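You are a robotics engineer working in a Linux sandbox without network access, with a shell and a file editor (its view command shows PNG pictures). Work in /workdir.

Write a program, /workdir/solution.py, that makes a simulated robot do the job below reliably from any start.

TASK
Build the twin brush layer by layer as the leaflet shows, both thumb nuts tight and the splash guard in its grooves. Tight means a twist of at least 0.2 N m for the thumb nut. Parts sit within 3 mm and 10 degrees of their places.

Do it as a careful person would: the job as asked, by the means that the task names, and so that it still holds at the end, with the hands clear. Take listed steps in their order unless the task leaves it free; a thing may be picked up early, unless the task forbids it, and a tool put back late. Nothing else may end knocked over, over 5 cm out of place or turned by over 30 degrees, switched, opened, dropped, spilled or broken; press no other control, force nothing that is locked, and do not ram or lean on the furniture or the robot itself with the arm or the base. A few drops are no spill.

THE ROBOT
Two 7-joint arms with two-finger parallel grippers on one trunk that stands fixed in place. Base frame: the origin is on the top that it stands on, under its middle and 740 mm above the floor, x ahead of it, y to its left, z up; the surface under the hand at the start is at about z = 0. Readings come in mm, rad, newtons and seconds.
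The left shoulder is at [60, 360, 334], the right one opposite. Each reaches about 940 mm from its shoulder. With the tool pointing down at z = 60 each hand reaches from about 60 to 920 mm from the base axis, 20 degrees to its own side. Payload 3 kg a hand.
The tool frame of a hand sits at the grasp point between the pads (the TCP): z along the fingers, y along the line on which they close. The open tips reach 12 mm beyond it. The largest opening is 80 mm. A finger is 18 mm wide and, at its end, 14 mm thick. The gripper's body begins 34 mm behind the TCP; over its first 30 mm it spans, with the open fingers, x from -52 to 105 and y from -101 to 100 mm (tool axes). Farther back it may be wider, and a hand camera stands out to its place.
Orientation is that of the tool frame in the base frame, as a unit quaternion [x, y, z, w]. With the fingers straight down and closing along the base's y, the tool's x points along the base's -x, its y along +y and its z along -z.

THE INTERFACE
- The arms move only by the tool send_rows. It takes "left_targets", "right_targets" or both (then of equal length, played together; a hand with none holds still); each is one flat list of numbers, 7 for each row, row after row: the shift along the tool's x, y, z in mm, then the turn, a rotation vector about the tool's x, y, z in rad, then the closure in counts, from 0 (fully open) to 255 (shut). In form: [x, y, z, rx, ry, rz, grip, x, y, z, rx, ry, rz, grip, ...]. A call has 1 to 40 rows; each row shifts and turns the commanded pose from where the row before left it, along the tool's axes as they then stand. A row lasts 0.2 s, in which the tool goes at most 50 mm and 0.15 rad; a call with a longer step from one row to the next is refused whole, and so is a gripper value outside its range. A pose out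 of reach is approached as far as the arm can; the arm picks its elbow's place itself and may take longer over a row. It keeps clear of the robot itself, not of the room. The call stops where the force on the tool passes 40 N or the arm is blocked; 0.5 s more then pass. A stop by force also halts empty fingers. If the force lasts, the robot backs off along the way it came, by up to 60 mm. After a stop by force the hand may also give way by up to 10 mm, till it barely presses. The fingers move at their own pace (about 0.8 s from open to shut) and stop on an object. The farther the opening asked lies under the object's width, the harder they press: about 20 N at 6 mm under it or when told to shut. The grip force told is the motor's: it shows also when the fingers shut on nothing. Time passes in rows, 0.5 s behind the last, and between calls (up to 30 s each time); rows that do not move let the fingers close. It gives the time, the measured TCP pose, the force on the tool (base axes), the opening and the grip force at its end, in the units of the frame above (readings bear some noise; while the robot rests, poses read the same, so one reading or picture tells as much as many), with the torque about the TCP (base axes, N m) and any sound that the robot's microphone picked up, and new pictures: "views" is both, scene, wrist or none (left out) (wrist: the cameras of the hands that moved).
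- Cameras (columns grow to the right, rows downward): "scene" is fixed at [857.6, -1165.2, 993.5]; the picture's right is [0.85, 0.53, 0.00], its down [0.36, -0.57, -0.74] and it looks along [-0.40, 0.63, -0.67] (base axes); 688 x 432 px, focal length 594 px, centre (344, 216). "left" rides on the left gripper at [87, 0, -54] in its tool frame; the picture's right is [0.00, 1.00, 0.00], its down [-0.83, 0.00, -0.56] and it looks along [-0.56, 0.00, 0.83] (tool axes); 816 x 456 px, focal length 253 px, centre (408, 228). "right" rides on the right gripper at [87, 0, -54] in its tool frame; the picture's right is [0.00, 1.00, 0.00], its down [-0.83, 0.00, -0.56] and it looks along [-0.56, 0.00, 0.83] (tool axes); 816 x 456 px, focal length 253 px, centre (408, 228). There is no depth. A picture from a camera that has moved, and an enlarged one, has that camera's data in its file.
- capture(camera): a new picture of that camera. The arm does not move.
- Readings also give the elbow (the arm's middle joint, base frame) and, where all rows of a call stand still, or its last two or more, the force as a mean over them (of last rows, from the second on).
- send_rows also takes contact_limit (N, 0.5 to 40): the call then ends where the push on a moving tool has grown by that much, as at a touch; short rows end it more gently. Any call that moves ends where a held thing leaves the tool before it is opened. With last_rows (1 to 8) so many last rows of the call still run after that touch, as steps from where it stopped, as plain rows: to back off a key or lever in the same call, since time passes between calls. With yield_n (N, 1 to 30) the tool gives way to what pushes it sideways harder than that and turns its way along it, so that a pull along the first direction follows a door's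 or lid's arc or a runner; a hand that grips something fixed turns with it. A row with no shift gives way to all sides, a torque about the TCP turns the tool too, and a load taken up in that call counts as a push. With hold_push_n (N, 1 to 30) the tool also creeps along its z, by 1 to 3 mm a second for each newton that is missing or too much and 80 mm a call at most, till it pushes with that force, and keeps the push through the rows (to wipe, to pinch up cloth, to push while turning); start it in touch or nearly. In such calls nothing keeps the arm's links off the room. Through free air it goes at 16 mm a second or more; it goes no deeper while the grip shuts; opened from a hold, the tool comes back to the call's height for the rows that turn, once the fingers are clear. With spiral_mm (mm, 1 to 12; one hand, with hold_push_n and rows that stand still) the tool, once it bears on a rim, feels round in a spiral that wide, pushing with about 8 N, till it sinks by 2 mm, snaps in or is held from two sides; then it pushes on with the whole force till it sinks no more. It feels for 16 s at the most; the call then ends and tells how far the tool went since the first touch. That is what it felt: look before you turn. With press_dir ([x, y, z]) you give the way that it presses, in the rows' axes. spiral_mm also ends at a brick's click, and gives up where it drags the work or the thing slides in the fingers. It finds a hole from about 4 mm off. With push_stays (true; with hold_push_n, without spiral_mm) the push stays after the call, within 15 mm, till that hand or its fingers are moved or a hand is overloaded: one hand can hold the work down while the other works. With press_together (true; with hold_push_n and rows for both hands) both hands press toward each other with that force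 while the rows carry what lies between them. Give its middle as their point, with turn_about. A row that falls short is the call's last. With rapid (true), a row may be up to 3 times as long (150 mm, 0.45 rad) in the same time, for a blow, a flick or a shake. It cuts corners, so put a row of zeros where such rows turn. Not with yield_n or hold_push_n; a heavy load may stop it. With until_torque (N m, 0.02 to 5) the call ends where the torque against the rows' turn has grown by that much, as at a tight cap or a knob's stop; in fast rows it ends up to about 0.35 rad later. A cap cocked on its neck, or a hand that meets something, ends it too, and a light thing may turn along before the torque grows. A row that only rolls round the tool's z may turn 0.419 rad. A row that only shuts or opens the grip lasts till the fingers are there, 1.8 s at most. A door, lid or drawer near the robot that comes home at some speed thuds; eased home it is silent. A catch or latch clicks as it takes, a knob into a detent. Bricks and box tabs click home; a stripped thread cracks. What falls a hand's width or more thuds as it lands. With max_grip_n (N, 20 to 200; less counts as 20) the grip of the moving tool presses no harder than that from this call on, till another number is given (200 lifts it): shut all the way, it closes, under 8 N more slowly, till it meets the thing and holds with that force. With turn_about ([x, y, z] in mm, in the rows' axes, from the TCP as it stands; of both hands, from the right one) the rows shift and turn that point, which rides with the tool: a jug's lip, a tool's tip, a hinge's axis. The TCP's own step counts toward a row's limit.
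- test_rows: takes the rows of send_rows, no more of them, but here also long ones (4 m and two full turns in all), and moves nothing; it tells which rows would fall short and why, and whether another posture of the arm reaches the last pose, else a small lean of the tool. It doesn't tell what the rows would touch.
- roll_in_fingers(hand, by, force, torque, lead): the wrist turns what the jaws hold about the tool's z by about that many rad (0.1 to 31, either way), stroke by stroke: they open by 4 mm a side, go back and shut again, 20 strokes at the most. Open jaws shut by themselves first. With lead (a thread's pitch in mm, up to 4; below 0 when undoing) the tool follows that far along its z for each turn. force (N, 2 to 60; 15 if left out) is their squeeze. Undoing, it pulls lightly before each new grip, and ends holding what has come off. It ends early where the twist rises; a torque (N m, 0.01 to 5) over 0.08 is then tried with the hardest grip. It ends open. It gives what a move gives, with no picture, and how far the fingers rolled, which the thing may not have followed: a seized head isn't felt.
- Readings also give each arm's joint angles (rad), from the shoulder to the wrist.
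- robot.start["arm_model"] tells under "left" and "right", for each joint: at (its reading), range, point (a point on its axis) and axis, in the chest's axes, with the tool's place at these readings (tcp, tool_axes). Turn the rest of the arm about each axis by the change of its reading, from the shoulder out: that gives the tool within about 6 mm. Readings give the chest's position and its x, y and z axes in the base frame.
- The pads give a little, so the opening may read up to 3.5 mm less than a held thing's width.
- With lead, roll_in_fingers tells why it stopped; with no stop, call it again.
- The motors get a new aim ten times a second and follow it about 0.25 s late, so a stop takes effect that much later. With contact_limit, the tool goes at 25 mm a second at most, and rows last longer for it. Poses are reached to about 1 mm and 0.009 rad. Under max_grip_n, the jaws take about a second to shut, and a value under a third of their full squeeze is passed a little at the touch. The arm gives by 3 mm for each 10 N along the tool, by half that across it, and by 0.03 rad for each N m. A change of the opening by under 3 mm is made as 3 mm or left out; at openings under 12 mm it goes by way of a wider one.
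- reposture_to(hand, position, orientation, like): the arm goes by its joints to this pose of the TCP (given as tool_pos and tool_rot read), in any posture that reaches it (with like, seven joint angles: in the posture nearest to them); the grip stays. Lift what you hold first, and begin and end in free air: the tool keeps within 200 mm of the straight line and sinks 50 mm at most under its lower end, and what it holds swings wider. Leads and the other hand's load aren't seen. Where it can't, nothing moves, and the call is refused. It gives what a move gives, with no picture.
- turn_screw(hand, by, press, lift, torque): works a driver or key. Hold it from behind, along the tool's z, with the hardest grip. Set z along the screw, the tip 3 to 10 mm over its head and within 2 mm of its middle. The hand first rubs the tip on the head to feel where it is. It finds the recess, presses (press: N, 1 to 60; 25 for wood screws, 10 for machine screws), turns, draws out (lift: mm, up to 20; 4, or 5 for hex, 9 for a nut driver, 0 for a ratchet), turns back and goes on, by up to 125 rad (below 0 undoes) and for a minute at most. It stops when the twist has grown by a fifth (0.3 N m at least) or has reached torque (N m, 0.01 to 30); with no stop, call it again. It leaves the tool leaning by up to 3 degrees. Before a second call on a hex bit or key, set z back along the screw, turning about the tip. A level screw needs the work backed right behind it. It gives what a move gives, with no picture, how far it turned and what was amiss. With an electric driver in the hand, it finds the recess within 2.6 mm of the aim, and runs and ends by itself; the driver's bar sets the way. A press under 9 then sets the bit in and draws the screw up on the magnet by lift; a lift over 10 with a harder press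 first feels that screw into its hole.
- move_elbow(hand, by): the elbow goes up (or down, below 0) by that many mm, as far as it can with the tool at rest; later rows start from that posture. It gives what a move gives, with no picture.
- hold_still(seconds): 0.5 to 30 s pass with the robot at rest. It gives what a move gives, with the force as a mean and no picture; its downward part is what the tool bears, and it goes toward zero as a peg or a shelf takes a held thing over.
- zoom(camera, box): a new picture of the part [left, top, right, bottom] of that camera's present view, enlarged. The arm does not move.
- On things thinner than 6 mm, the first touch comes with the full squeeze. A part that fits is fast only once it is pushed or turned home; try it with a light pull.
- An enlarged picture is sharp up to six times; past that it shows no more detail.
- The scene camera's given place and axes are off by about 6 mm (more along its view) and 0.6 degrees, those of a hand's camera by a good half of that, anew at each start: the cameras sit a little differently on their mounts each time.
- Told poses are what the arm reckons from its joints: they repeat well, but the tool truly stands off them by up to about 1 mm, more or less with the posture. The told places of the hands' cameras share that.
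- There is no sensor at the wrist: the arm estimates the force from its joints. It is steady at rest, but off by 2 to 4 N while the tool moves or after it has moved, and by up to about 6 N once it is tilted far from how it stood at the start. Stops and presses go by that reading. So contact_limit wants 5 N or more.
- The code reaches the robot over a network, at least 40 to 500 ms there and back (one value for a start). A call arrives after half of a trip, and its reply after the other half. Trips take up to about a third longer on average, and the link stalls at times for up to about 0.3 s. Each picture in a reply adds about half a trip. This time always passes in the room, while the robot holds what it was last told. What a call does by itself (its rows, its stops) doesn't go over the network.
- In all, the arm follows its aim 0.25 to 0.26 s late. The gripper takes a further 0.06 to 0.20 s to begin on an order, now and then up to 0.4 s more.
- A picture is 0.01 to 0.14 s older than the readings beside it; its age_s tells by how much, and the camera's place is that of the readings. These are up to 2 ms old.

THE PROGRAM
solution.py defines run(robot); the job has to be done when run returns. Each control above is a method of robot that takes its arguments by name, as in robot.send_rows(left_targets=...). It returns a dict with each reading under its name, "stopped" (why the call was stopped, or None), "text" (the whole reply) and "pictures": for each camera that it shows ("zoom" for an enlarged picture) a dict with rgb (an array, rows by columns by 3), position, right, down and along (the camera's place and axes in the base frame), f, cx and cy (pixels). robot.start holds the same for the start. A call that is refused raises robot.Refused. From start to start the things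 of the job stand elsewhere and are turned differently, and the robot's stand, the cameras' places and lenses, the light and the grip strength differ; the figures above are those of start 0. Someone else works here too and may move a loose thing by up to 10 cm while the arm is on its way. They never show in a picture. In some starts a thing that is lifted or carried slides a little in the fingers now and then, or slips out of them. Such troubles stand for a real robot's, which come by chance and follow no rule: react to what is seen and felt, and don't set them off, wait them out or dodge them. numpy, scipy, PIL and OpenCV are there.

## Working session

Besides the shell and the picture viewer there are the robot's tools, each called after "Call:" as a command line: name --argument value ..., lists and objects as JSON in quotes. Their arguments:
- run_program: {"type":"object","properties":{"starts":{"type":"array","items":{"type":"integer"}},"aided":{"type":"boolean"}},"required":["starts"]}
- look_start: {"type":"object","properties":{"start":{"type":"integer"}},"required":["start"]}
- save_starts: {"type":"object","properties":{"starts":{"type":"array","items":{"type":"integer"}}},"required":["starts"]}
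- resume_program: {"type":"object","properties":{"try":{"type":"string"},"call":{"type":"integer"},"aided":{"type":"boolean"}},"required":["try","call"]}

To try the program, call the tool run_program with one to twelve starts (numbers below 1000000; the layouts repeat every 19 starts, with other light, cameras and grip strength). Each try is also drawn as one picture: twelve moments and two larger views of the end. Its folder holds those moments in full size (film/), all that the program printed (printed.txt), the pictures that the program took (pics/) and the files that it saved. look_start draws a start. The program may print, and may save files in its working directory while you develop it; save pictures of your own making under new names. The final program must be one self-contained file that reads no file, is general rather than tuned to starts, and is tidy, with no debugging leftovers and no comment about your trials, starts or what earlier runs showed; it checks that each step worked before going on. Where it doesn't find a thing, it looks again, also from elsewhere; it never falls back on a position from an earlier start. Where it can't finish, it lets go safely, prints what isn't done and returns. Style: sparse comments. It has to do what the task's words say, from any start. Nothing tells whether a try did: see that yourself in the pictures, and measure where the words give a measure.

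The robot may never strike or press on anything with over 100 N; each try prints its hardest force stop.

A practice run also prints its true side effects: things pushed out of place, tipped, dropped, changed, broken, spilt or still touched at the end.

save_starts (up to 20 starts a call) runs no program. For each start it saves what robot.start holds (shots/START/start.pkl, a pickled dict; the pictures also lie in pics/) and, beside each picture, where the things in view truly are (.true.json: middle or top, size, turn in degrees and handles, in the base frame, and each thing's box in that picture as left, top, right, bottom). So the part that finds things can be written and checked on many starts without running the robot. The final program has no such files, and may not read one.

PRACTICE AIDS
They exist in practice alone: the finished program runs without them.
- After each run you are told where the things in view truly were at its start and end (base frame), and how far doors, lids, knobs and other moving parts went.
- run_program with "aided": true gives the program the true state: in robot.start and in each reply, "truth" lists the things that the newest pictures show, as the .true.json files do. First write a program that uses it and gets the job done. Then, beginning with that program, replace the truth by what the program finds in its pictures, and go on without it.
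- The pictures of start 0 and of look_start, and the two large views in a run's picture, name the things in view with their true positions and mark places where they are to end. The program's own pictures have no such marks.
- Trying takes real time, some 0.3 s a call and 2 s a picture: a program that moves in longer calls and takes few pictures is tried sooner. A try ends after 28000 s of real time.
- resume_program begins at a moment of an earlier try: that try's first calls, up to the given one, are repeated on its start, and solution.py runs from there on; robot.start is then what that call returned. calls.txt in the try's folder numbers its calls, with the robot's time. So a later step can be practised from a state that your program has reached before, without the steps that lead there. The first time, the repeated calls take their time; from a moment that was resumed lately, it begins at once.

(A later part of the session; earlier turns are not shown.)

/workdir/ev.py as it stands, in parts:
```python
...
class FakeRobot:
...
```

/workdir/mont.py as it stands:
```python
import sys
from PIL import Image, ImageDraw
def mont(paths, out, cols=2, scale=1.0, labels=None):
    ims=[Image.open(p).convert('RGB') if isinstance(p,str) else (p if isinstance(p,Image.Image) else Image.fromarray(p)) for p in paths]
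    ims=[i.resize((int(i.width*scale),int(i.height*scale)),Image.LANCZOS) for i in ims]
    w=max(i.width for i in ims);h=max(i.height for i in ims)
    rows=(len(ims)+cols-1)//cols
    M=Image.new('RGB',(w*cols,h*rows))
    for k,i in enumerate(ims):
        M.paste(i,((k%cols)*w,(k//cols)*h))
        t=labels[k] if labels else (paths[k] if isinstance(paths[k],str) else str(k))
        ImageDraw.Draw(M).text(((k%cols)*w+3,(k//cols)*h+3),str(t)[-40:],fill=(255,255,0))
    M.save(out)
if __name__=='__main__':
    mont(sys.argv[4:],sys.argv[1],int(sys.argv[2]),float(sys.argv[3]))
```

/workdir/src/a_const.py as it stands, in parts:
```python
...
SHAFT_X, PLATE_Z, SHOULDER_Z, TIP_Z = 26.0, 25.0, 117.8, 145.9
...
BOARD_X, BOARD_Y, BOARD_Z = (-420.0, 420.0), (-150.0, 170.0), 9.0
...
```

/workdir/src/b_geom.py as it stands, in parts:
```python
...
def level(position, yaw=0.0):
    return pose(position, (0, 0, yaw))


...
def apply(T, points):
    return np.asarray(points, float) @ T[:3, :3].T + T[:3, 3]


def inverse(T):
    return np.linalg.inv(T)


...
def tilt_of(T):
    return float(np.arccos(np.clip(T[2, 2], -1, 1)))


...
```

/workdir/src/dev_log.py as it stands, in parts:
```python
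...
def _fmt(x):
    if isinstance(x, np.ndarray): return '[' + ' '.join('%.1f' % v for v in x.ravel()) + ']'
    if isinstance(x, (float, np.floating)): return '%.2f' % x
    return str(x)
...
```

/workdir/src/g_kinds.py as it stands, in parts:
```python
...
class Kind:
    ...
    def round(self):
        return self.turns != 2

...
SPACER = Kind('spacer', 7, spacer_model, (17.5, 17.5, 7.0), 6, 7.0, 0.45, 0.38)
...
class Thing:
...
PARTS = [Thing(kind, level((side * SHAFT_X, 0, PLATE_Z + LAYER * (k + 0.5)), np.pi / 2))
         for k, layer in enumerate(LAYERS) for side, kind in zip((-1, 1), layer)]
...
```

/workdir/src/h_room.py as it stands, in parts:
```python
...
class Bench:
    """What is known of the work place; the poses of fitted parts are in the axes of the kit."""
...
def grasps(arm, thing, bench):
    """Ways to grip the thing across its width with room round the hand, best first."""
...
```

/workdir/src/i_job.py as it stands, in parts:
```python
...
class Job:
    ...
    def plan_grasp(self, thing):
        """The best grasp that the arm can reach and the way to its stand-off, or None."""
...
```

Call:
run_program --starts '[2,3,5,7]' --aided true

```text
start 2: the program ran to its end; ended at 1129 s after 1000 calls; force stops 0; side effects: none; picture: runs/050_start2/film.png
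truly, at the start (base frame, mm): blue brush ring middle [190.0, -160.0, 16.0], turned -111.0 degrees; spacer middle [596.0, -405.0, 16.0], turned -45.0 degrees; yellow brush ring middle [477.0, -407.0, 16.0], turned -34.0 degrees; spacer middle [525.0, -181.0, 16.0], turned -103.0 degrees; blue brush ring middle [463.0, -115.0, 16.0], turned -118.0 degrees; spacer middle [612.0, -243.0, 16.0], turned -39.0 degrees; yellow brush ring middle [550.0, -349.0, 16.0], turned -162.0 degrees; spacer middle [315.0, 95.0, 16.0], turned -20.0 degrees; blue brush ring middle [221.0, -353.0, 7.0], turned -112.0 degrees; spacer middle [633.0, -322.0, 16.0], turned 23.0 degrees; yellow brush ring middle [425.0, -468.0, 15.0], turned -140.0 degrees; spacer middle [40.0, -208.0, 7.0], turned -115.0 degrees; blue brush ring middle [257.0, -95.0, 16.0], turned -166.0 degrees; spacer middle [660.0, -604.0, 16.0], turned -58.0 degrees; bridge bar middle [357.0, -322.0, 21.0], turned -45.0 degrees; splash guard middle [283.0, 35.0, 59.0], turned -45.0 degrees
truly, at the end (base frame, mm): blue brush ring middle [409.0, -233.0, 88.0], turned -108.0 degrees; spacer middle [409.0, -233.0, 102.0], turned -105.0 degrees; yellow brush ring middle [446.0, -270.0, 46.0], turned 14.0 degrees; spacer middle [454.0, -205.0, 32.0], turned -70.0 degrees; blue brush ring middle [410.0, -233.0, 32.0], turned -165.0 degrees; spacer middle [446.0, -270.0, 88.0], turned 15.0 degrees; yellow brush ring middle [446.0, -269.0, 74.0], turned -107.0 degrees; blue brush ring middle [410.0, -232.0, 116.0], turned 15.0 degrees; spacer middle [410.0, -233.0, 46.0], turned 75.0 degrees; yellow brush ring middle [446.0, -269.0, 102.0], turned -45.0 degrees; blue brush ring middle [410.0, -233.0, 60.0], turned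 135.0 degrees; spacer middle [446.0, -270.0, 32.0], turned -46.0 degrees; bridge bar middle [568.0, -518.0, 14.0], turned -61.0 degrees; splash guard middle [283.0, 35.0, 59.0], turned -45.0 degrees; thumb nut middle [185.0, 76.0, 18.0], turned -140.0 degrees; thumb nut middle [733.0, -480.0, 18.0], turned -75.0 degrees
Trouble: injected drop.
Trouble: injected drop.
Trouble: injected drop.
Trouble: the fingers did not get round the spacer.
Trouble: injected drop.
Trouble: injected drop.
Trouble: injected drop.
Trouble: injected drop.
Trouble: the fingers did not get round the spacer.
Trouble: the spacer is no longer where it was seen.
Trouble: the fingers did not get round the spacer.
Trouble: injected drop.
Trouble: injected drop.
Trouble: injected drop.
Trouble: the spacer cannot be gripped where it lies.
Trouble: the spacer cannot be gripped where it lies.
Trouble: the spacer cannot be gripped where it lies.
Trouble: the spacer is no longer where it was seen.
Trouble: the spacer cannot be gripped where it lies.
Trouble: the spacer cannot be gripped where it lies.
Trouble: the spacer cannot be gripped where it lies.
Giving up: the trouble does not go away.
Not fitted: spacer, bridge bar, thumb nut, thumb nut, splash guard.

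start 3: the program ran to its end; ended at 1016 s after 783 calls; force stops 0; side effects: none; picture: runs/050_start3/film.png
truly, at the start (base frame, mm): blue brush ring middle [120.0, -184.0, 10.0], turned 75.0 degrees; spacer middle [711.0, -320.0, 16.0], turned -34.0 degrees; yellow brush ring middle [374.0, -444.0, 10.0], turned -98.0 degrees; spacer middle [495.0, -151.0, 16.0], turned 171.0 degrees; blue brush ring middle [411.0, -60.0, 16.0], turned 121.0 degrees; spacer middle [622.0, -402.0, 16.0], turned -168.0 degrees; yellow brush ring middle [600.0, -290.0, 16.0], turned -169.0 degrees; spacer middle [319.0, 78.0, 16.0], turned 163.0 degrees; blue brush ring middle [212.0, -285.0, 10.0], turned 110.0 degrees; spacer middle [663.0, -357.0, 16.0], turned -174.0 degrees; yellow brush ring middle [536.0, -579.0, 15.0], turned -78.0 degrees; spacer middle [102.0, -55.0, 16.0], turned 54.0 degrees; blue brush ring middle [226.0, 21.0, 16.0], turned -138.0 degrees; spacer middle [664.0, -606.0, 16.0], turned 100.0 degrees; bridge bar middle [357.0, -322.0, 21.0], turned -45.0 degrees; splash guard middle [283.0, 35.0, 59.0], turned -45.0 degrees
truly, at the end (base frame, mm): blue brush ring middle [409.0, -233.0, 88.0], turned 15.0 degrees; spacer middle [410.0, -233.0, 46.0], turned 15.0 degrees; yellow brush ring middle [446.0, -270.0, 74.0], turned -45.0 degrees; spacer middle [458.0, -221.0, 43.0], turned 120.0 degrees; blue brush ring middle [409.0, -233.0, 32.0], turned 135.0 degrees; spacer middle [446.0, -269.0, 60.0], turned -165.0 degrees; yellow brush ring middle [446.0, -269.0, 46.0], turned -165.0 degrees; spacer middle [428.0, -247.0, 102.0], turned -44.0 degrees; blue brush ring middle [212.0, -286.0, 10.0], turned 110.0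 degrees; spacer middle [446.0, -269.0, 32.0], turned -165.0 degrees; yellow brush ring middle [476.0, -352.0, 18.0], turned -36.0 degrees; spacer middle [447.0, -269.0, 88.0], turned 16.0 degrees; blue brush ring middle [409.0, -233.0, 60.0], turned 135.0 degrees; spacer middle [410.0, -232.0, 74.0], turned 135.0 degrees; bridge bar middle [499.0, -450.0, 14.0], turned -60.0 degrees; splash guard middle [283.0, 35.0, 59.0], turned -45.0 degrees
Trouble: injected drop.
Trouble: the fingers did not close on the spacer.
Trouble: injected drop.
Trouble: injected drop.
Trouble: injected drop.
Trouble: injected drop.
Trouble: the spacer is no longer where it was seen.
Trouble: injected drop.
Trouble: the spacer is no longer where it was seen.
Trouble: the spacer cannot be gripped where it lies.
Trouble: the spacer cannot be gripped where it lies.
Trouble: the spacer is no longer where it was seen.
Trouble: the spacer is no longer where it was seen.
Trouble: the spacer cannot be gripped where it lies.
Giving up: the trouble does not go away.
Not fitted: spacer, yellow ring, blue ring, spacer, bridge bar, thumb nut, thumb nut, splash guard.

start 5: the program ran to its end; ended at 1237 s after 977 calls; force stops 0; side effects: none; picture: runs/050_start5/film.png
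truly, at the start (base frame, mm): blue brush ring middle [450.0, -405.0, 16.0], turned -42.0 degrees; spacer middle [596.0, -405.0, 16.0], turned -45.0 degrees; yellow brush ring middle [438.0, -546.0, 7.0], turned -110.0 degrees; spacer middle [462.0, -134.0, 16.0], turned -19.0 degrees; blue brush ring middle [390.0, -74.0, 16.0], turned 148.0 degrees; spacer middle [513.0, -164.0, 16.0], turned -42.0 degrees; yellow brush ring middle [520.0, -356.0, 16.0], turned 18.0 degrees; spacer middle [322.0, 53.0, 16.0], turned 9.0 degrees; blue brush ring middle [248.0, -257.0, 16.0], turned 66.0 degrees; spacer middle [609.0, -289.0, 16.0], turned 123.0 degrees; yellow brush ring middle [477.0, -640.0, 7.0], turned 150.0 degrees; spacer middle [126.0, -40.0, 16.0], turned -113.0 degrees; blue brush ring middle [260.0, -109.0, 16.0], turned -22.0 degrees; spacer middle [694.0, -568.0, 16.0], turned -41.0 degrees; bridge bar middle [357.0, -322.0, 21.0], turned -45.0 degrees; splash guard middle [283.0, 35.0, 59.0], turned -45.0 degrees
truly, at the end (base frame, mm): blue brush ring middle [410.0, -232.0, 32.0], turned -47.0 degrees; spacer middle [409.0, -232.0, 102.0], turned -46.0 degrees; yellow brush ring middle [445.0, -269.0, 46.0], turned -46.0 degrees; blue brush ring middle [409.0, -232.0, 60.0], turned 134.0 degrees; spacer middle [445.0, -269.0, 88.0], turned -106.0 degrees; yellow brush ring middle [446.0, -269.0, 102.0], turned 14.0 degrees; spacer middle [446.0, -269.0, 116.0], turned -46.0 degrees; blue brush ring middle [409.0, -232.0, 116.0], turned 133.0 degrees; spacer middle [445.0, -269.0, 32.0], turned 134.0 degrees; yellow brush ring middle [445.0, -269.0, 74.0], turned -166.0 degrees; blue brush ring middle [409.0, -232.0, 88.0], turned -46.0 degrees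; spacer middle [409.0, -232.0, 46.0], turned 15.0 degrees; bridge bar middle [427.0, -251.0, 127.0], turned -48.0 degrees; splash guard middle [283.0, 35.0, 59.0], turned -45.0 degrees; thumb nut middle [484.0, -360.0, 18.0], turned -176.0 degrees; thumb nut middle [409.0, -232.0, 141.0], turned 173.0 degrees
Trouble: injected drop.
Trouble: injected drop.
Trouble: injected drop.
Trouble: injected drop.
Trouble: injected drop.
Trouble: injected drop.
Trouble: injected drop.
Trouble: injected drop.
Trouble: injected drop.
Trouble: injected drop.
Trouble: the thumb nut is no longer where it was seen.
Trouble: the thumb nut is no longer where it was seen.
Trouble: the thumb nut is no longer where it was seen.
Trouble: the thumb nut is no longer where it was seen.
Trouble: the thumb nut is no longer where it was seen.
Trouble: the thumb nut is no longer where it was seen.
Giving up: the trouble does not go away.
Not fitted: thumb nut, splash guard.

start 7: the program ran to its end; ended at 907 s after 712 calls; force stops 0; side effects: none; picture: runs/050_start7/film.png
truly, at the start (base frame, mm): blue brush ring middle [267.0, -367.0, 7.0], turned -111.0 degrees; spacer middle [596.0, -405.0, 16.0], turned -45.0 degrees; yellow brush ring middle [415.0, -439.0, 16.0], turned 157.0 degrees; spacer middle [544.0, -178.0, 16.0], turned 67.0 degrees; blue brush ring middle [339.0, -134.0, 16.0], turned -23.0 degrees; spacer middle [644.0, -267.0, 16.0], turned 151.0 degrees; yellow brush ring middle [544.0, -339.0, 16.0], turned -12.0 degrees; spacer middle [195.0, 64.0, 16.0], turned -49.0 degrees; blue brush ring middle [208.0, -290.0, 7.0], turned -33.0 degrees; spacer middle [643.0, -344.0, 16.0], turned -33.0 degrees; yellow brush ring middle [516.0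, -600.0, 7.0], turned -40.0 degrees; spacer middle [112.0, -118.0, 16.0], turned -172.0 degrees; blue brush ring middle [270.0, -44.0, 16.0], turned -169.0 degrees; spacer middle [617.0, -584.0, 16.0], turned -153.0 degrees; bridge bar middle [357.0, -322.0, 21.0], turned -45.0 degrees; splash guard middle [283.0, 35.0, 59.0], turned -45.0 degrees
truly, at the end (base frame, mm): blue brush ring middle [410.0, -233.0, 88.0], turned 15.0 degrees; spacer middle [435.0, -314.0, 32.0], turned 21.0 degrees; yellow brush ring middle [446.0, -269.0, 46.0], turned -165.0 degrees; spacer middle [486.0, -231.0, 32.0], turned 71.0 degrees; blue brush ring middle [410.0, -233.0, 32.0], turned -45.0 degrees; spacer middle [446.0, -269.0, 60.0], turned -165.0 degrees; yellow brush ring middle [509.0, -312.0, 22.0], turned 0.0 degrees; blue brush ring middle [208.0, -290.0, 7.0], turned -33.0 degrees; spacer middle [409.0, -232.0, 46.0], turned 15.0 degrees; yellow brush ring middle [447.0, -269.0, 74.0], turned 15.0 degrees; spacer middle [446.0, -269.0, 88.0], turned 135.0 degrees; blue brush ring middle [410.0, -233.0, 60.0], turned 134.0 degrees; spacer middle [446.0, -269.0, 32.0], turned -105.0 degrees; bridge bar middle [525.0, -476.0, 14.0], turned -60.0 degrees; thumb nut middle [688.0, -436.0, 18.0], turned 99.0 degrees; blue work t-shirt middle [715.0, -846.0, 43.0], its own corners (two of the hem, then the upper outer ends) [[787.0, -906.0, 3.0], [694.0, -851.0, 2.0], [863.0, -811.0, 12.0], [721.0, -937.0, 1.0]], the middle of its top edge [659.0, -745.0, 5.0], 12% lying open
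Trouble: injected drop.
Trouble: injected drop.
Trouble: injected drop.
Trouble: injected drop.
Trouble: injected drop.
Trouble: the spacer is no longer where it was seen.
Trouble: the spacer cannot be gripped where it lies.
Trouble: injected drop.
Trouble: injected drop.
Trouble: injected drop.
Trouble: the spacer is no longer where it was seen.
Trouble: the spacer cannot be gripped where it lies.
Trouble: the spacer is no longer where it was seen.
Trouble: the spacer cannot be gripped where it lies.
Trouble: the spacer is no longer where it was seen.
Trouble: the spacer is no longer where it was seen.
Trouble: the spacer is no longer where it was seen.
Giving up: the trouble does not go away.
Not fitted: spacer, yellow ring, blue ring, spacer, bridge bar, thumb nut, thumb nut, splash guard.
```

```bash
cd /workdir; for s in 2 3 5 7; do echo == $s; grep -E "^DROP|TROUBLE" runs/050_start$s/log.txt | grep -v injected | sed "s/TROUBLE Trouble/   T/" | cut -c1-150 | uniq -w 45; done
```

```text
== 2
DROP 2 spacer d 39 from [13.4 1.9 178.5] call 123 -> [('[19.6 117.9 16.0]', 0)]
DROP 3 yellow ring d 59 from [80.2 7.6 189.7] call 183 -> [('[144.7 -76.5 16.0]', 0), ('[130.8 7.0 16.0]', 180)]
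DROP 4 blue ring d 9 from [-27.8 0.2 182.4] call 243 -> [('[-25.9 0.8 60.0]', 0)]
   T('the fingers did not get round the spacer') 316.10
DROP 5 spacer d 3 from [26.4 2.2 175.6] call 298 -> [('[19.6 117.9 16.0]', 0), ('[26.3 0.5 60.0]', 0)]
DROP 6 spacer d 121 from [-6.5 55.2 161.0] call 326 -> [('[-14.6 50.0 32.0]', 0)]
DROP 7 yellow ring d 114 from [60.4 -50.4 180.5] call 405 -> [('[130.8 7.0 16.0]', 180), ('[61.2 -96.0 16.0]', 180)]
DROP 8 blue ring d 83 from [-70.5 -2.9 195.2] call 464 -> [('[-162.4 -7.8 16.0]', 0)]
   T('the fingers did not get round the spacer') 598.30
   T('the spacer is no longer where it was seen') 628.30
   T('the fingers did not get round the spacer') 665.10
DROP 9 spacer d 1 from [25.3 -0.7 171.4] call 604 -> [('[-13.9 50.5 32.0]', 0), ('[25.5 -0.5 88.0]', 0)]
DROP 11 yellow ring d 99 from [80.6 4.6 189.5] call 686 -> [('[158.0 0.9 16.0]', 0)]
DROP 12 blue ring d 61 from [32.8 3.2 179.1] call 786 -> [('[139.8 29.3 35.0]', 51), ('[151.1 23.6 26.0]', 26)]
   T('the spacer cannot be gripped where it lies') 943.10
   T('the spacer is no longer where it was seen') 1034.80
   T('the spacer cannot be gripped where it lies') 1072.30
== 3
DROP 0 blue ring d 176 from [-145.1 123.3 213.5] call 70 -> []
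   T('the fingers did not close on the spacer') 171.70
DROP 1 spacer d 155 from [127.2 -20.7 183.1] call 161 -> [('[-23.3 118.2 16.0]', 0), ('[128.2 -21.6 16.0]', 0)]
DROP 6 spacer d 42 from [-23.8 43.7 186.6] call 336 -> [('[-7.1 43.7 43.0]', 90), ('[128.2 -21.5 16.0]', 0), ('[-2.2 43.0 43.0]', 90)]
DROP 7 yellow ring d 128 from [92.3 -42.4 184.0] call 395 -> [('[101.3 -37.2 22.0]', 17)]
DROP 8 blue ring d 154 from [124.9 0.8 193.5] call 471 -> [('[132.9 10.6 20.0]', 12)]
   T('the spacer is no longer where it was seen') 681.20
DROP 10 spacer d 10 from [-18.5 -0.9 172.7] call 596 -> [('[0.0 42.5 43.0]', 90), ('[-2.8 2.9 102.0]', 180)]
   T('the spacer is no longer where it was seen') 819.40
   T('the spacer cannot be gripped where it lies') 860.80
   T('the spacer is no longer where it was seen') 934.20
   T('the spacer cannot be gripped where it lies') 1005.20
== 5
DROP 3 yellow ring d 149 from [99.6 -61.7 179.2] call 149 -> [('[138.9 -7.3 16.0]', 0), ('[100.4 -62.1 18.0]', 7)]
DROP 4 blue ring d 36 from [-53.0 19.3 181.3] call 209 -> [('[-145.9 17.9 16.0]', 0)]
DROP 5 spacer d 184 from [149.4 6.9 141.4] call 268 -> [('[165.5 31.5 22.0]', 20), ('[-59.3 106.9 16.0]', 0), ('[-2.1 122.2 16.0]', 0)]
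DROP 6 spacer d 129 from [97.3 27.9 198.9] call 328 -> [('[97.8 19.5 16.0]', 0), ('[-59.1 106.8 16.0]', 0), ('[-1.9 122.0 16.0]', 0)]
DROP 7 yellow ring d 11 from [35.6 -1.1 175.8] call 388 -> [('[101.1 -62.0 18.0]', 7)]
DROP 11 yellow ring d 0 from [26.1 0.9 172.4] call 539 -> [('[26.5 1.9 102.0]', 0)]
DROP 13 spacer d 164 from [137.9 1.2 161.2] call 606 -> [('[138.1 1.8 16.0]', 0)]
DROP 14 bridge bar d 0 from [-0.6 0.8 171.0] call 667 -> [('[0.2 0.2 127.0]', 0)]
DROP 15 thumb nut d 44 from [-26.0 0.7 216.2] call 694 -> [('[-25.8 -0.6 147.0]', 0)]
DROP 16 thumb nut d 104 from [73.3 -30.9 190.5] call 820 -> [('[118.0 -33.4 18.0]', 180)]
   T('the thumb nut is no longer where it was seen') 1071.70
== 7
DROP 1 spacer d 55 from [37.9 0.8 207.0] call 86 -> [('[123.5 -52.2 16.0]', 180), ('[30.0 134.4 16.0]', 0)]
DROP 2 spacer d 70 from [37.9 -21.8 190.0] call 145 -> [('[39.4 -25.2 40.0]', 31), ('[30.2 133.9 16.0]', 0)]
DROP 3 yellow ring d 157 from [114.8 -126.4 209.2] call 205 -> [('[146.6 20.6 16.0]', 0)]
DROP 4 blue ring d 35 from [-26.8 0.3 205.3] call 266 -> [('[-26.0 0.8 60.0]', 0)]
DROP 5 spacer d 115 from [26.7 54.6 163.3] call 293 -> [('[49.4 -39.7 32.0]', 0), ('[26.9 55.1 32.0]', 0)]
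   T('the spacer is no longer where it was seen') 403.80
   T('the spacer cannot be gripped where it lies') 459.20
DROP 7 yellow ring d 75 from [96.0 14.1 195.8] call 426 -> [('[99.7 14.1 22.0]', 17)]
DROP 8 blue ring d 1 from [-27.5 -0.4 175.3] call 487 -> [('[-25.3 -0.1 88.0]', 0)]
DROP 9 spacer d 182 from [-101.9 -38.9 167.1] call 514 -> [('[49.5 -39.5 32.0]', 0), ('[27.0 55.3 32.0]', 0), ('[-106.8 -40.0 16.0]', 0)]
   T('the spacer is no longer where it was seen') 704.40
   T('the spacer cannot be gripped where it lies') 727.90
   T('the spacer is no longer where it was seen') 765.10
   T('the spacer cannot be gripped where it lies') 794.30
   T('the spacer is no longer where it was seen') 833.30
```

```bash
cd /workdir && cat src/e_see.py && cat ev.py && sed -n 1,25p plan_all.py && cat src/f_models.py
```

```text
# ---------------------------------------------------------------- spotting things by colour

class Plan:
    """A picture redrawn as seen from straight above, on a lattice of points."""

    def __init__(self, view, points):
        self.step = gap(points[0, 0], points[0, 1])
        self.seen = view.shows(points, 0)
        self.steep = self.seen & (unit(points - view.eye)[..., 2] < -0.55)
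        rgb = cv2.remap(np.float32(view.rgb), np.float32(view.project(points)), None, cv2.INTER_LINEAR,
                        borderMode=cv2.BORDER_REPLICATE)
        self.r, self.g, self.b = np.log(rgb + 6).transpose(2, 0, 1)

    def offsets(self, radius):
        count = int(radius / self.step)
        return np.mgrid[-count:count + 1, -count:count + 1] * self.step

    def mean(self, values, mask):
        kernel = np.float32(mask) / np.sum(mask)
        return cv2.filter2D(np.float32(values * self.seen), -1, kernel, borderType=cv2.BORDER_CONSTANT)

    def around(self, values, inner, outer):
        r = np.hypot(*self.offsets(outer))
        return self.mean(values, (r >= inner) & (r <= outer))

    def excess(self, values, width):
        """By how much each patch that is narrower than width stands out from its surroundings."""
        return cv2.morphologyEx(values, cv2.MORPH_TOPHAT, np.uint8(np.hypot(*self.offsets(width / 2)) <= width / 2))

    def likeness(self, kind):
        r, g, b, around = self.r, self.g, self.b, self.around
        yellow = ramp(self.excess(np.maximum(g - b, 0.2), 34), 0.15, 0.45) * ramp(r - g, 0.75, 0.55)
        if kind == 'base':
            return around(ramp(np.minimum(g - r, 3 * (g - b) + 0.4), 0.1, 0.6), 0, 50)
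        if kind in ('blue ring', 'yellow ring'):
            colour = yellow if kind == 'yellow ring' else ramp(b - r, 0.35, 0.8)
            return around(colour, 16, 26) - around(colour, 36, 44) - 0.6 * around(colour, 0, 11)
        if kind == 'thumb nut':
            return around(yellow, 5, 11) - 2 * around(yellow, 22, 32)
        if kind == 'bridge bar':
            return 2.3 * around(ramp(r - g - np.maximum(g - b, 0), 0.2, 0.5), 0, 42)
        if kind == 'spacer':
            white = ramp(self.excess(b, 30), 0.1, 0.45) * ramp(np.abs(b - r), 0.8, 0.5)
            return around(white, 9, 16) - around(white, 22, 28) - 0.3 * around(white, 0, 5)
        ridge, (y, x) = ramp(self.excess(b, 12), 0.03, 0.25), self.offsets(64)
        strips = [(np.abs(x * np.sin(a) - y * np.cos(a)) < 1.8) & (np.hypot(x, y) < 64) for a in np.radians(np.arange(0, 180, 4))]
        return np.max([self.mean(ridge, strip) for strip in strips], 0) - around(ridge, 0, 64)


def pale_quads(view):
    """The corners of the pale four-cornered patches in a picture."""
    paleness = cv2.GaussianBlur(view.rgb, (0, 0), 0.7).min(2)
    for least in np.geomspace(45, 235, 18):
        mask = cv2.morphologyEx(np.uint8(paleness > least), cv2.MORPH_OPEN, np.ones((3, 3), np.uint8))
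        for outline in cv2.findContours(mask, cv2.RETR_LIST, cv2.CHAIN_APPROX_SIMPLE)[0]:
            area, hull = cv2.contourArea(outline), cv2.convexHull(outline)
            quad = cv2.approxPolyDP(hull, 0.03 * cv2.arcLength(hull, True), True)
            if 500 < area < 30000 and len(quad) == 4 and 0.85 * area < cv2.contourArea(quad) < 1.2 * area:
                yield np.float64(quad[:, 0])


def plate_poses(view, half):
    """The poses in which a plate of this size would show as one of those patches."""
    corners = np.array([(-1, 0, -1), (1, 0, -1), (1, 0, 1), (-1, 0, 1)]) * half
    lens = np.array([(view.f, 0, view.centre[0]), (0, view.f, view.centre[1]), (0, 0, 1)])
    for quad, first in itertools.product(pale_quads(view), (0, 1)):
        _, turns, places, misses = cv2.solvePnPGeneric(corners, np.roll(quad, first, 0), lens, None, flags=cv2.SOLVEPNP_IPPE)
        for turn, place, miss in zip(turns, places, misses):
            if miss[0] < 2.5:
                T = view.camera @ pose(place.ravel(), turn.ravel())
                yield T if T[2, 2] > 0 else T @ pose(rotvec=(np.pi, 0, 0))


def lattice(across, along, z, step):
    u, v = np.meshgrid(np.arange(*across, step), np.arange(*along, step))
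    return np.dstack([u, v, np.full(u.shape, float(z))])


def peaks(points, score, least, apart):
    """The places where the score is highest, best first."""
    score, found = score.copy(), []
    while score.max() > least:
        found.append(points[np.unravel_index(score.argmax(), score.shape)])
        score[np.linalg.norm(points - found[-1], axis=2) < apart] = -np.inf
    return found


import glob,pickle,sys,os,cv2,numpy as np,build
from mont import mont
exec(compile(build.text(True,'FIRST=0'),'core','exec'),globals())
def log(*a): pass
def V(d):
    v=View.__new__(View); v.__dict__.update(d)
    if 'jpg' in d: v.rgb=cv2.imdecode(d['jpg'],1)
    return v
def kept(pat):
    for f in sorted(glob.glob(f'/workdir/runs/{pat}/kept.pkl')): yield f.split('/')[-2],pickle.load(open(f,'rb'))
K={k.name:k for k in(BLUE,YELLOW,SPACER,BAR,NUT,GUARD)}
def overlay(v,model,T,col=(255,0,0),k=1):
    im=cv2.resize(v.rgb,None,fx=k,fy=k,interpolation=cv2.INTER_CUBIC)
    for p in (trace(v,visible(v,model,T),T)[0]+.5)*k-.5: cv2.circle(im,(int(round(p[0]*16)),int(round(p[1]*16))),18,col,-1,cv2.LINE_AA,4)
    return im
class FakeRobot:
    class Refused(Exception): pass
    def __init__(s,n): s.start=pickle.load(open(f'/workdir/shots/{n}/start.pkl','rb'))
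    def test_rows(s,**k): return dict(text='every row is in reach')
from ev import *
import json,time
def layout(n):
    J=Job(FakeRobot(n)); T={}
    for f in glob.glob(f'shots/{n}/pics/*.true.json'):
        j=json.load(open(f))
        for t in (j if isinstance(j,list) else j['things']): T[tuple(t['centre'])]=t
    B=J.bench.base=level(np.array((427.8,-251,0))-35*(n==1)*np.array([1,1,0]),-np.pi/4)
    for t in T.values():
        k=K.get(t['name'].replace(' brush',''))
        if not k: continue
        c=np.array(t['centre']); l=apply(inverse(B),c); P=level(c,np.radians(t['yaw']))
        if t['tilt']>3:
            out=min([(420-l[0],(1,0,0)),(l[0]+420,(-1,0,0)),(170-l[1],(0,1,0)),(l[1]+150,(0,-1,0))],key=lambda x:abs(x[0]))[1]
            P=pose(c,np.cross(UP,B[:3,:3]@out)*np.radians(t['tilt']))@level((0,0,0),np.radians(t['yaw']))
        J.bench.loose.append(Thing(k,P))
    if not any(t.kind is GUARD for t in J.bench.loose): J.bench.loose.append(Thing(GUARD,B@level((-305,100,59))))
    return J
if __name__=='__main__':
  for n in range(19):
    J=layout(n); o=[]
    J.bench.fitted=list(PARTS[:12]); loose=J.bench.loose
    for t in list(loose):
        J.bench.loose=[t]+[x for x in loose if x.kind is GUARD and x is not t]
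        J.arm.aim=J.hub; g=grasps(J.arm,t,J.bench); pl=J.plan_grasp(t)
# ---------------------------------------------------------------- the things' outlines

def base_model(eye, covered=(PLATE_Z, PLATE_Z)):
    """The base with its posts and its shafts, which are covered up to these heights."""
    plate = rectangle(-73.0, 73.0, -45.0, 60.2, 24.2, 7.0)
    rows = [plate[~facing(plate, eye)]]
    for side, built in zip((-1, 1), covered):
        x = side * SHAFT_X
        corners = ring_points(7.04, SHOULDER_Z, 12)[1::2] + (x, 0, 0)
        flats = np.vstack([line(a, b, 2.0) for a, b in zip(corners, np.roll(corners, -1, 0))])
        front = facing(flats, eye)
        if built < SHOULDER_Z - 10:
            turning = front[::len(flats) // 6] != np.roll(front[::len(flats) // 6], 1)
            rows += [flats[front]] + [line(c, c + (built + 5 - SHOULDER_Z) * UP, 5.0) for c in corners[turning]]
        if built < TIP_Z - 10:
            rows += [flanks(4.06, max(built + 2, 128), TIP_Z - 3, eye, x), circle(3.06, TIP_Z, 20, x)]
        else:
            middle = np.array([x, 0, built - NUT.half[2]])
            rows.append(nut_model(eye - middle)[::3] + (*middle, 0, 0, 0))
        for outline in ([(57, 43), (72, 43), (72, 57.2), (57, 57.2)], [(57, 46.35), (66.25, 46.35), (66.25, 54.35), (57, 54.35)]):
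            rows += [line((side * a[0], a[1], POST_Z), (side * b[0], b[1], POST_Z), 2.2) for a, b in zip(outline, outline[1:])]
    rows = np.vstack(rows)
    for side, built in zip((-1, 1), covered):
        if built > PLATE_Z:
            rows = rows[beside_pole(rows, eye, side * SHAFT_X, 30.0, PLATE_Z, min(built, SHOULDER_Z + 6))]
    return rows


def hex_hole():
    return np.vstack([polygon(ring_points(8.9, 7.0, 6), 1.7), polygon(ring_points(7.4, 5.5, 6), 1.5)])


def ring_model(eye):
    near = facing(circle(14.7, 7), eye)
    return np.vstack([hex_hole(), circle(14.85, 6.7)[~near], circle(14.6, 6.8)[near]])


def spacer_model(eye):
    foot = circle(17.5, -6.6)
    return np.vstack([hex_hole(), circle(17.4, 6.75), foot[facing(foot, eye)], flanks(17.5, -5, 5, eye)])


def nut_model(eye):
    near = facing(circle(13.1, 0), eye)
    rims = [circle(13.1, z)[near] for z in (8.15, -1.9)]
    return np.vstack([circle(12.0, 9.05), circle(4.32, 9.0, 32), *rims, flanks(13.1, -1, 6, eye, step=1.5)])


def bar_model(eye):
    holes = [circle(5.0, 4.5, 24, side * SHAFT_X) for side in (-1, 1)]
    return np.vstack([block(BAR_HALF - 0.08, eye, 5.0), *holes])


def guard_model(eye):
    edges = block(GUARD_HALF - 0.2, eye, 5.0)
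    edges = edges[(edges[:, 2] > -45) | (np.abs(edges[:, 0]) > 45)]
    if abs(eye[1]) > 20 or np.linalg.norm(eye) > 240:
        return edges
    # Seen edge-on, only its corners tell where it is within its own plane.
    x, y, z = (GUARD_HALF - 0.2) * (np.sign(eye[0]), 1, 1)
    ends = [((x, -z), (x, 20 - z)), ((x, z), (x, z - 8)), ((x, z), (0.9 * x, z)), ((-x, z), (-0.7 * x, z))]
    sides = [line((a[0], side, a[1]), (b[0], side, b[1]), gap(a, b) / 5) for a, b in ends for side in (-y, y)]
    return np.vstack([edges[::3], *sides, *[edges[np.abs(edges[:, 4]) > 0.9]] * 5])
```

```bash
cd /workdir && cat > s.py <<'EOF'
from ev import *
def ground(self, points, margin=0.0):
    x, y, _ = np.moveaxis(apply(inverse(self.base), points), -1, 0)
    def inside(xs, ys): return (xs[0]-margin<x)&(x<xs[1]+margin)&(ys[0]-margin<y)&(y<ys[1]+margin)
    return np.maximum(BOARD_Z*inside(BOARD_X,BOARD_Y),(PLATE_Z+0.8)*inside((-73,73),(-45,60)))
Bench.ground=ground
J=Job(FakeRobot(2)); B=J.bench.base=level((427.8,-251,0),-np.pi/4); J.arm.aim=J.hub
for n,(x,y) in ((6,(-14.6,50)),(13,(-14,50)),(2,(49.4,-39.7)),(9,(49.4,-39.7)),(5,(27,55)),(9,(27,55)),(9,(0,-38)),(9,(-66,-20)),(9,(66,20)),(9,(0,40)),(1,(0,40)),(1,(0,-30))):
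    J.bench.fitted=list(PARTS[:n])
    t=Thing(SPACER,B@level((x,y,32))); J.bench.loose=[t]
    g=grasps(J.arm,t,J.bench); pl=J.plan_grasp(t)
    print(n,x,y,len(g),pl is not None, [(round(180-np.degrees(tilt_of(a.pose))),round(a.worth,1),_fmt((inverse(B)@a.pose)[:3,2])) for a in g[:3]])
EOF
python3 s.py
```

```text
6 -14.6 50 0 False []
13 -14 50 0 False []Traceback (most recent call last):
  File "/workdir/s.py", line 12, in <module>
    print(n,x,y,len(g),pl is not None, [(round(180-np.degrees(tilt_of(a.pose))),round(a.worth,1),_fmt((inverse(B)@a.pose)[:3,2])) for a in g[:3]])
                                                                                                 ^^^^
NameError: name '_fmt' is not defined
```

```bash
cd /workdir && sed -i 's/_fmt((inverse(B)@a.pose)\[:3,2\])/(inverse(B)@a.pose)[:3,2].round(1).tolist()/' s.py && python3 s.py
```

```text
6 -14.6 50 0 False []
13 -14 50 0 False []
2 49.4 -39.7 37 True [(16, np.float64(-2.0), [0.1, 0.3, -1.0]), (24, np.float64(-2.1), [-0.2, 0.3, -0.9]), (24, np.float64(-2.1), [-0.3, 0.3, -0.9])]
9 49.4 -39.7 15 True [(24, np.float64(-2.1), [-0.2, 0.3, -0.9]), (24, np.float64(-2.1), [-0.3, 0.3, -0.9]), (24, np.float64(-2.1), [-0.2, 0.4, -0.9])]
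5 27 55 0 False []
9 27 55 0 False []
9 0 -38 0 False []
9 -66 -20 9 True [(24, np.float64(-3.6), [0.4, 0.2, -0.9]), (50, np.float64(-5.8), [0.7, 0.3, -0.6]), (50, np.float64(-6.0), [0.8, -0.0, -0.6])]
9 66 20 0 False []
9 0 40 0 False []
1 0 40 2 True [(24, np.float64(-3.3), [-0.2, -0.4, -0.9]), (35, np.float64(-4.0), [-0.2, -0.5, -0.8])]
1 0 -30 0 False []
```

```bash
cd /workdir && grep -n "def beside_pole" -A12 src/*.py | cut -d- -f3- ; grep -n "def ring_points" -A5 src/b_geom.py src/d_fit.py | cut -c1-170; grep -n "def hand_pose" -A4 src/b_geom.py; grep -n "def best_fit" -A22 src/d_fit.py | cut -c1-170
```

```text
src/d_fit.py:50:def beside_pole(edges, eye, x, radius, bottom, top):
    """Those rows that an upright pole at (x, 0) does not hide."""
    ray = eye - edges[:, :3]
    offset = (x, 0) - edges[:, :2]
    k = np.sum(offset * ray[:, :2], 1) / np.maximum(np.sum(ray[:, :2] ** 2, 1), 1e-6)
    k = np.clip(k, np.maximum((bottom - edges[:, 2]) / ray[:, 2], 0), np.maximum((top - edges[:, 2]) / ray[:, 2], 0))
    return (np.linalg.norm(k[:, None] * ray[:, :2] - offset, axis=1) > radius) | (edges[:, 2] > top)


def trace(view, edges, T):
    """Pixels and picture normals of edges placed by T."""
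    points = apply(T, edges[:, :3])
    px = view.project(points)
src/b_geom.py:94:def ring_points(radius, z, count):
src/b_geom.py-95-    a = np.arange(count) * 2 * np.pi / count
src/b_geom.py-96-    return np.c_[radius * np.cos(a), radius * np.sin(a), np.full(count, z)]
src/b_geom.py-97-
src/b_geom.py-98-
src/b_geom.py-99-def column(radius, bottom, top, step=5.0):
79:def hand_pose(position, yaw, tilt=(0, 0, 0)):
80-    """Fingers down, the camera's side towards yaw, then tilted about the base axes."""
81-    return pose(position, tilt) @ level((0, 0, 0), yaw) @ pose(rotvec=(np.pi, 0, 0))
82-
83-
174:def best_fit(views, model, guesses, shifts, keep=3, grain=0.7, free=(0, 1, 2, 3, 4, 5)):
175-    """The pose that the pictures bear out best, and how well."""
176-    reaches = (2.5 * grain, 1.6 * grain, 1.0, 0.6, 0.4, 0.3)
177-    fits = [refine(views, model, T, reaches, free) for T in search(views, model, guesses, shifts, keep, grain)]
178-    return max(((T, mean_support(views, model, T)) for T in fits), key=lambda fit: fit[1])
179-
180-
```

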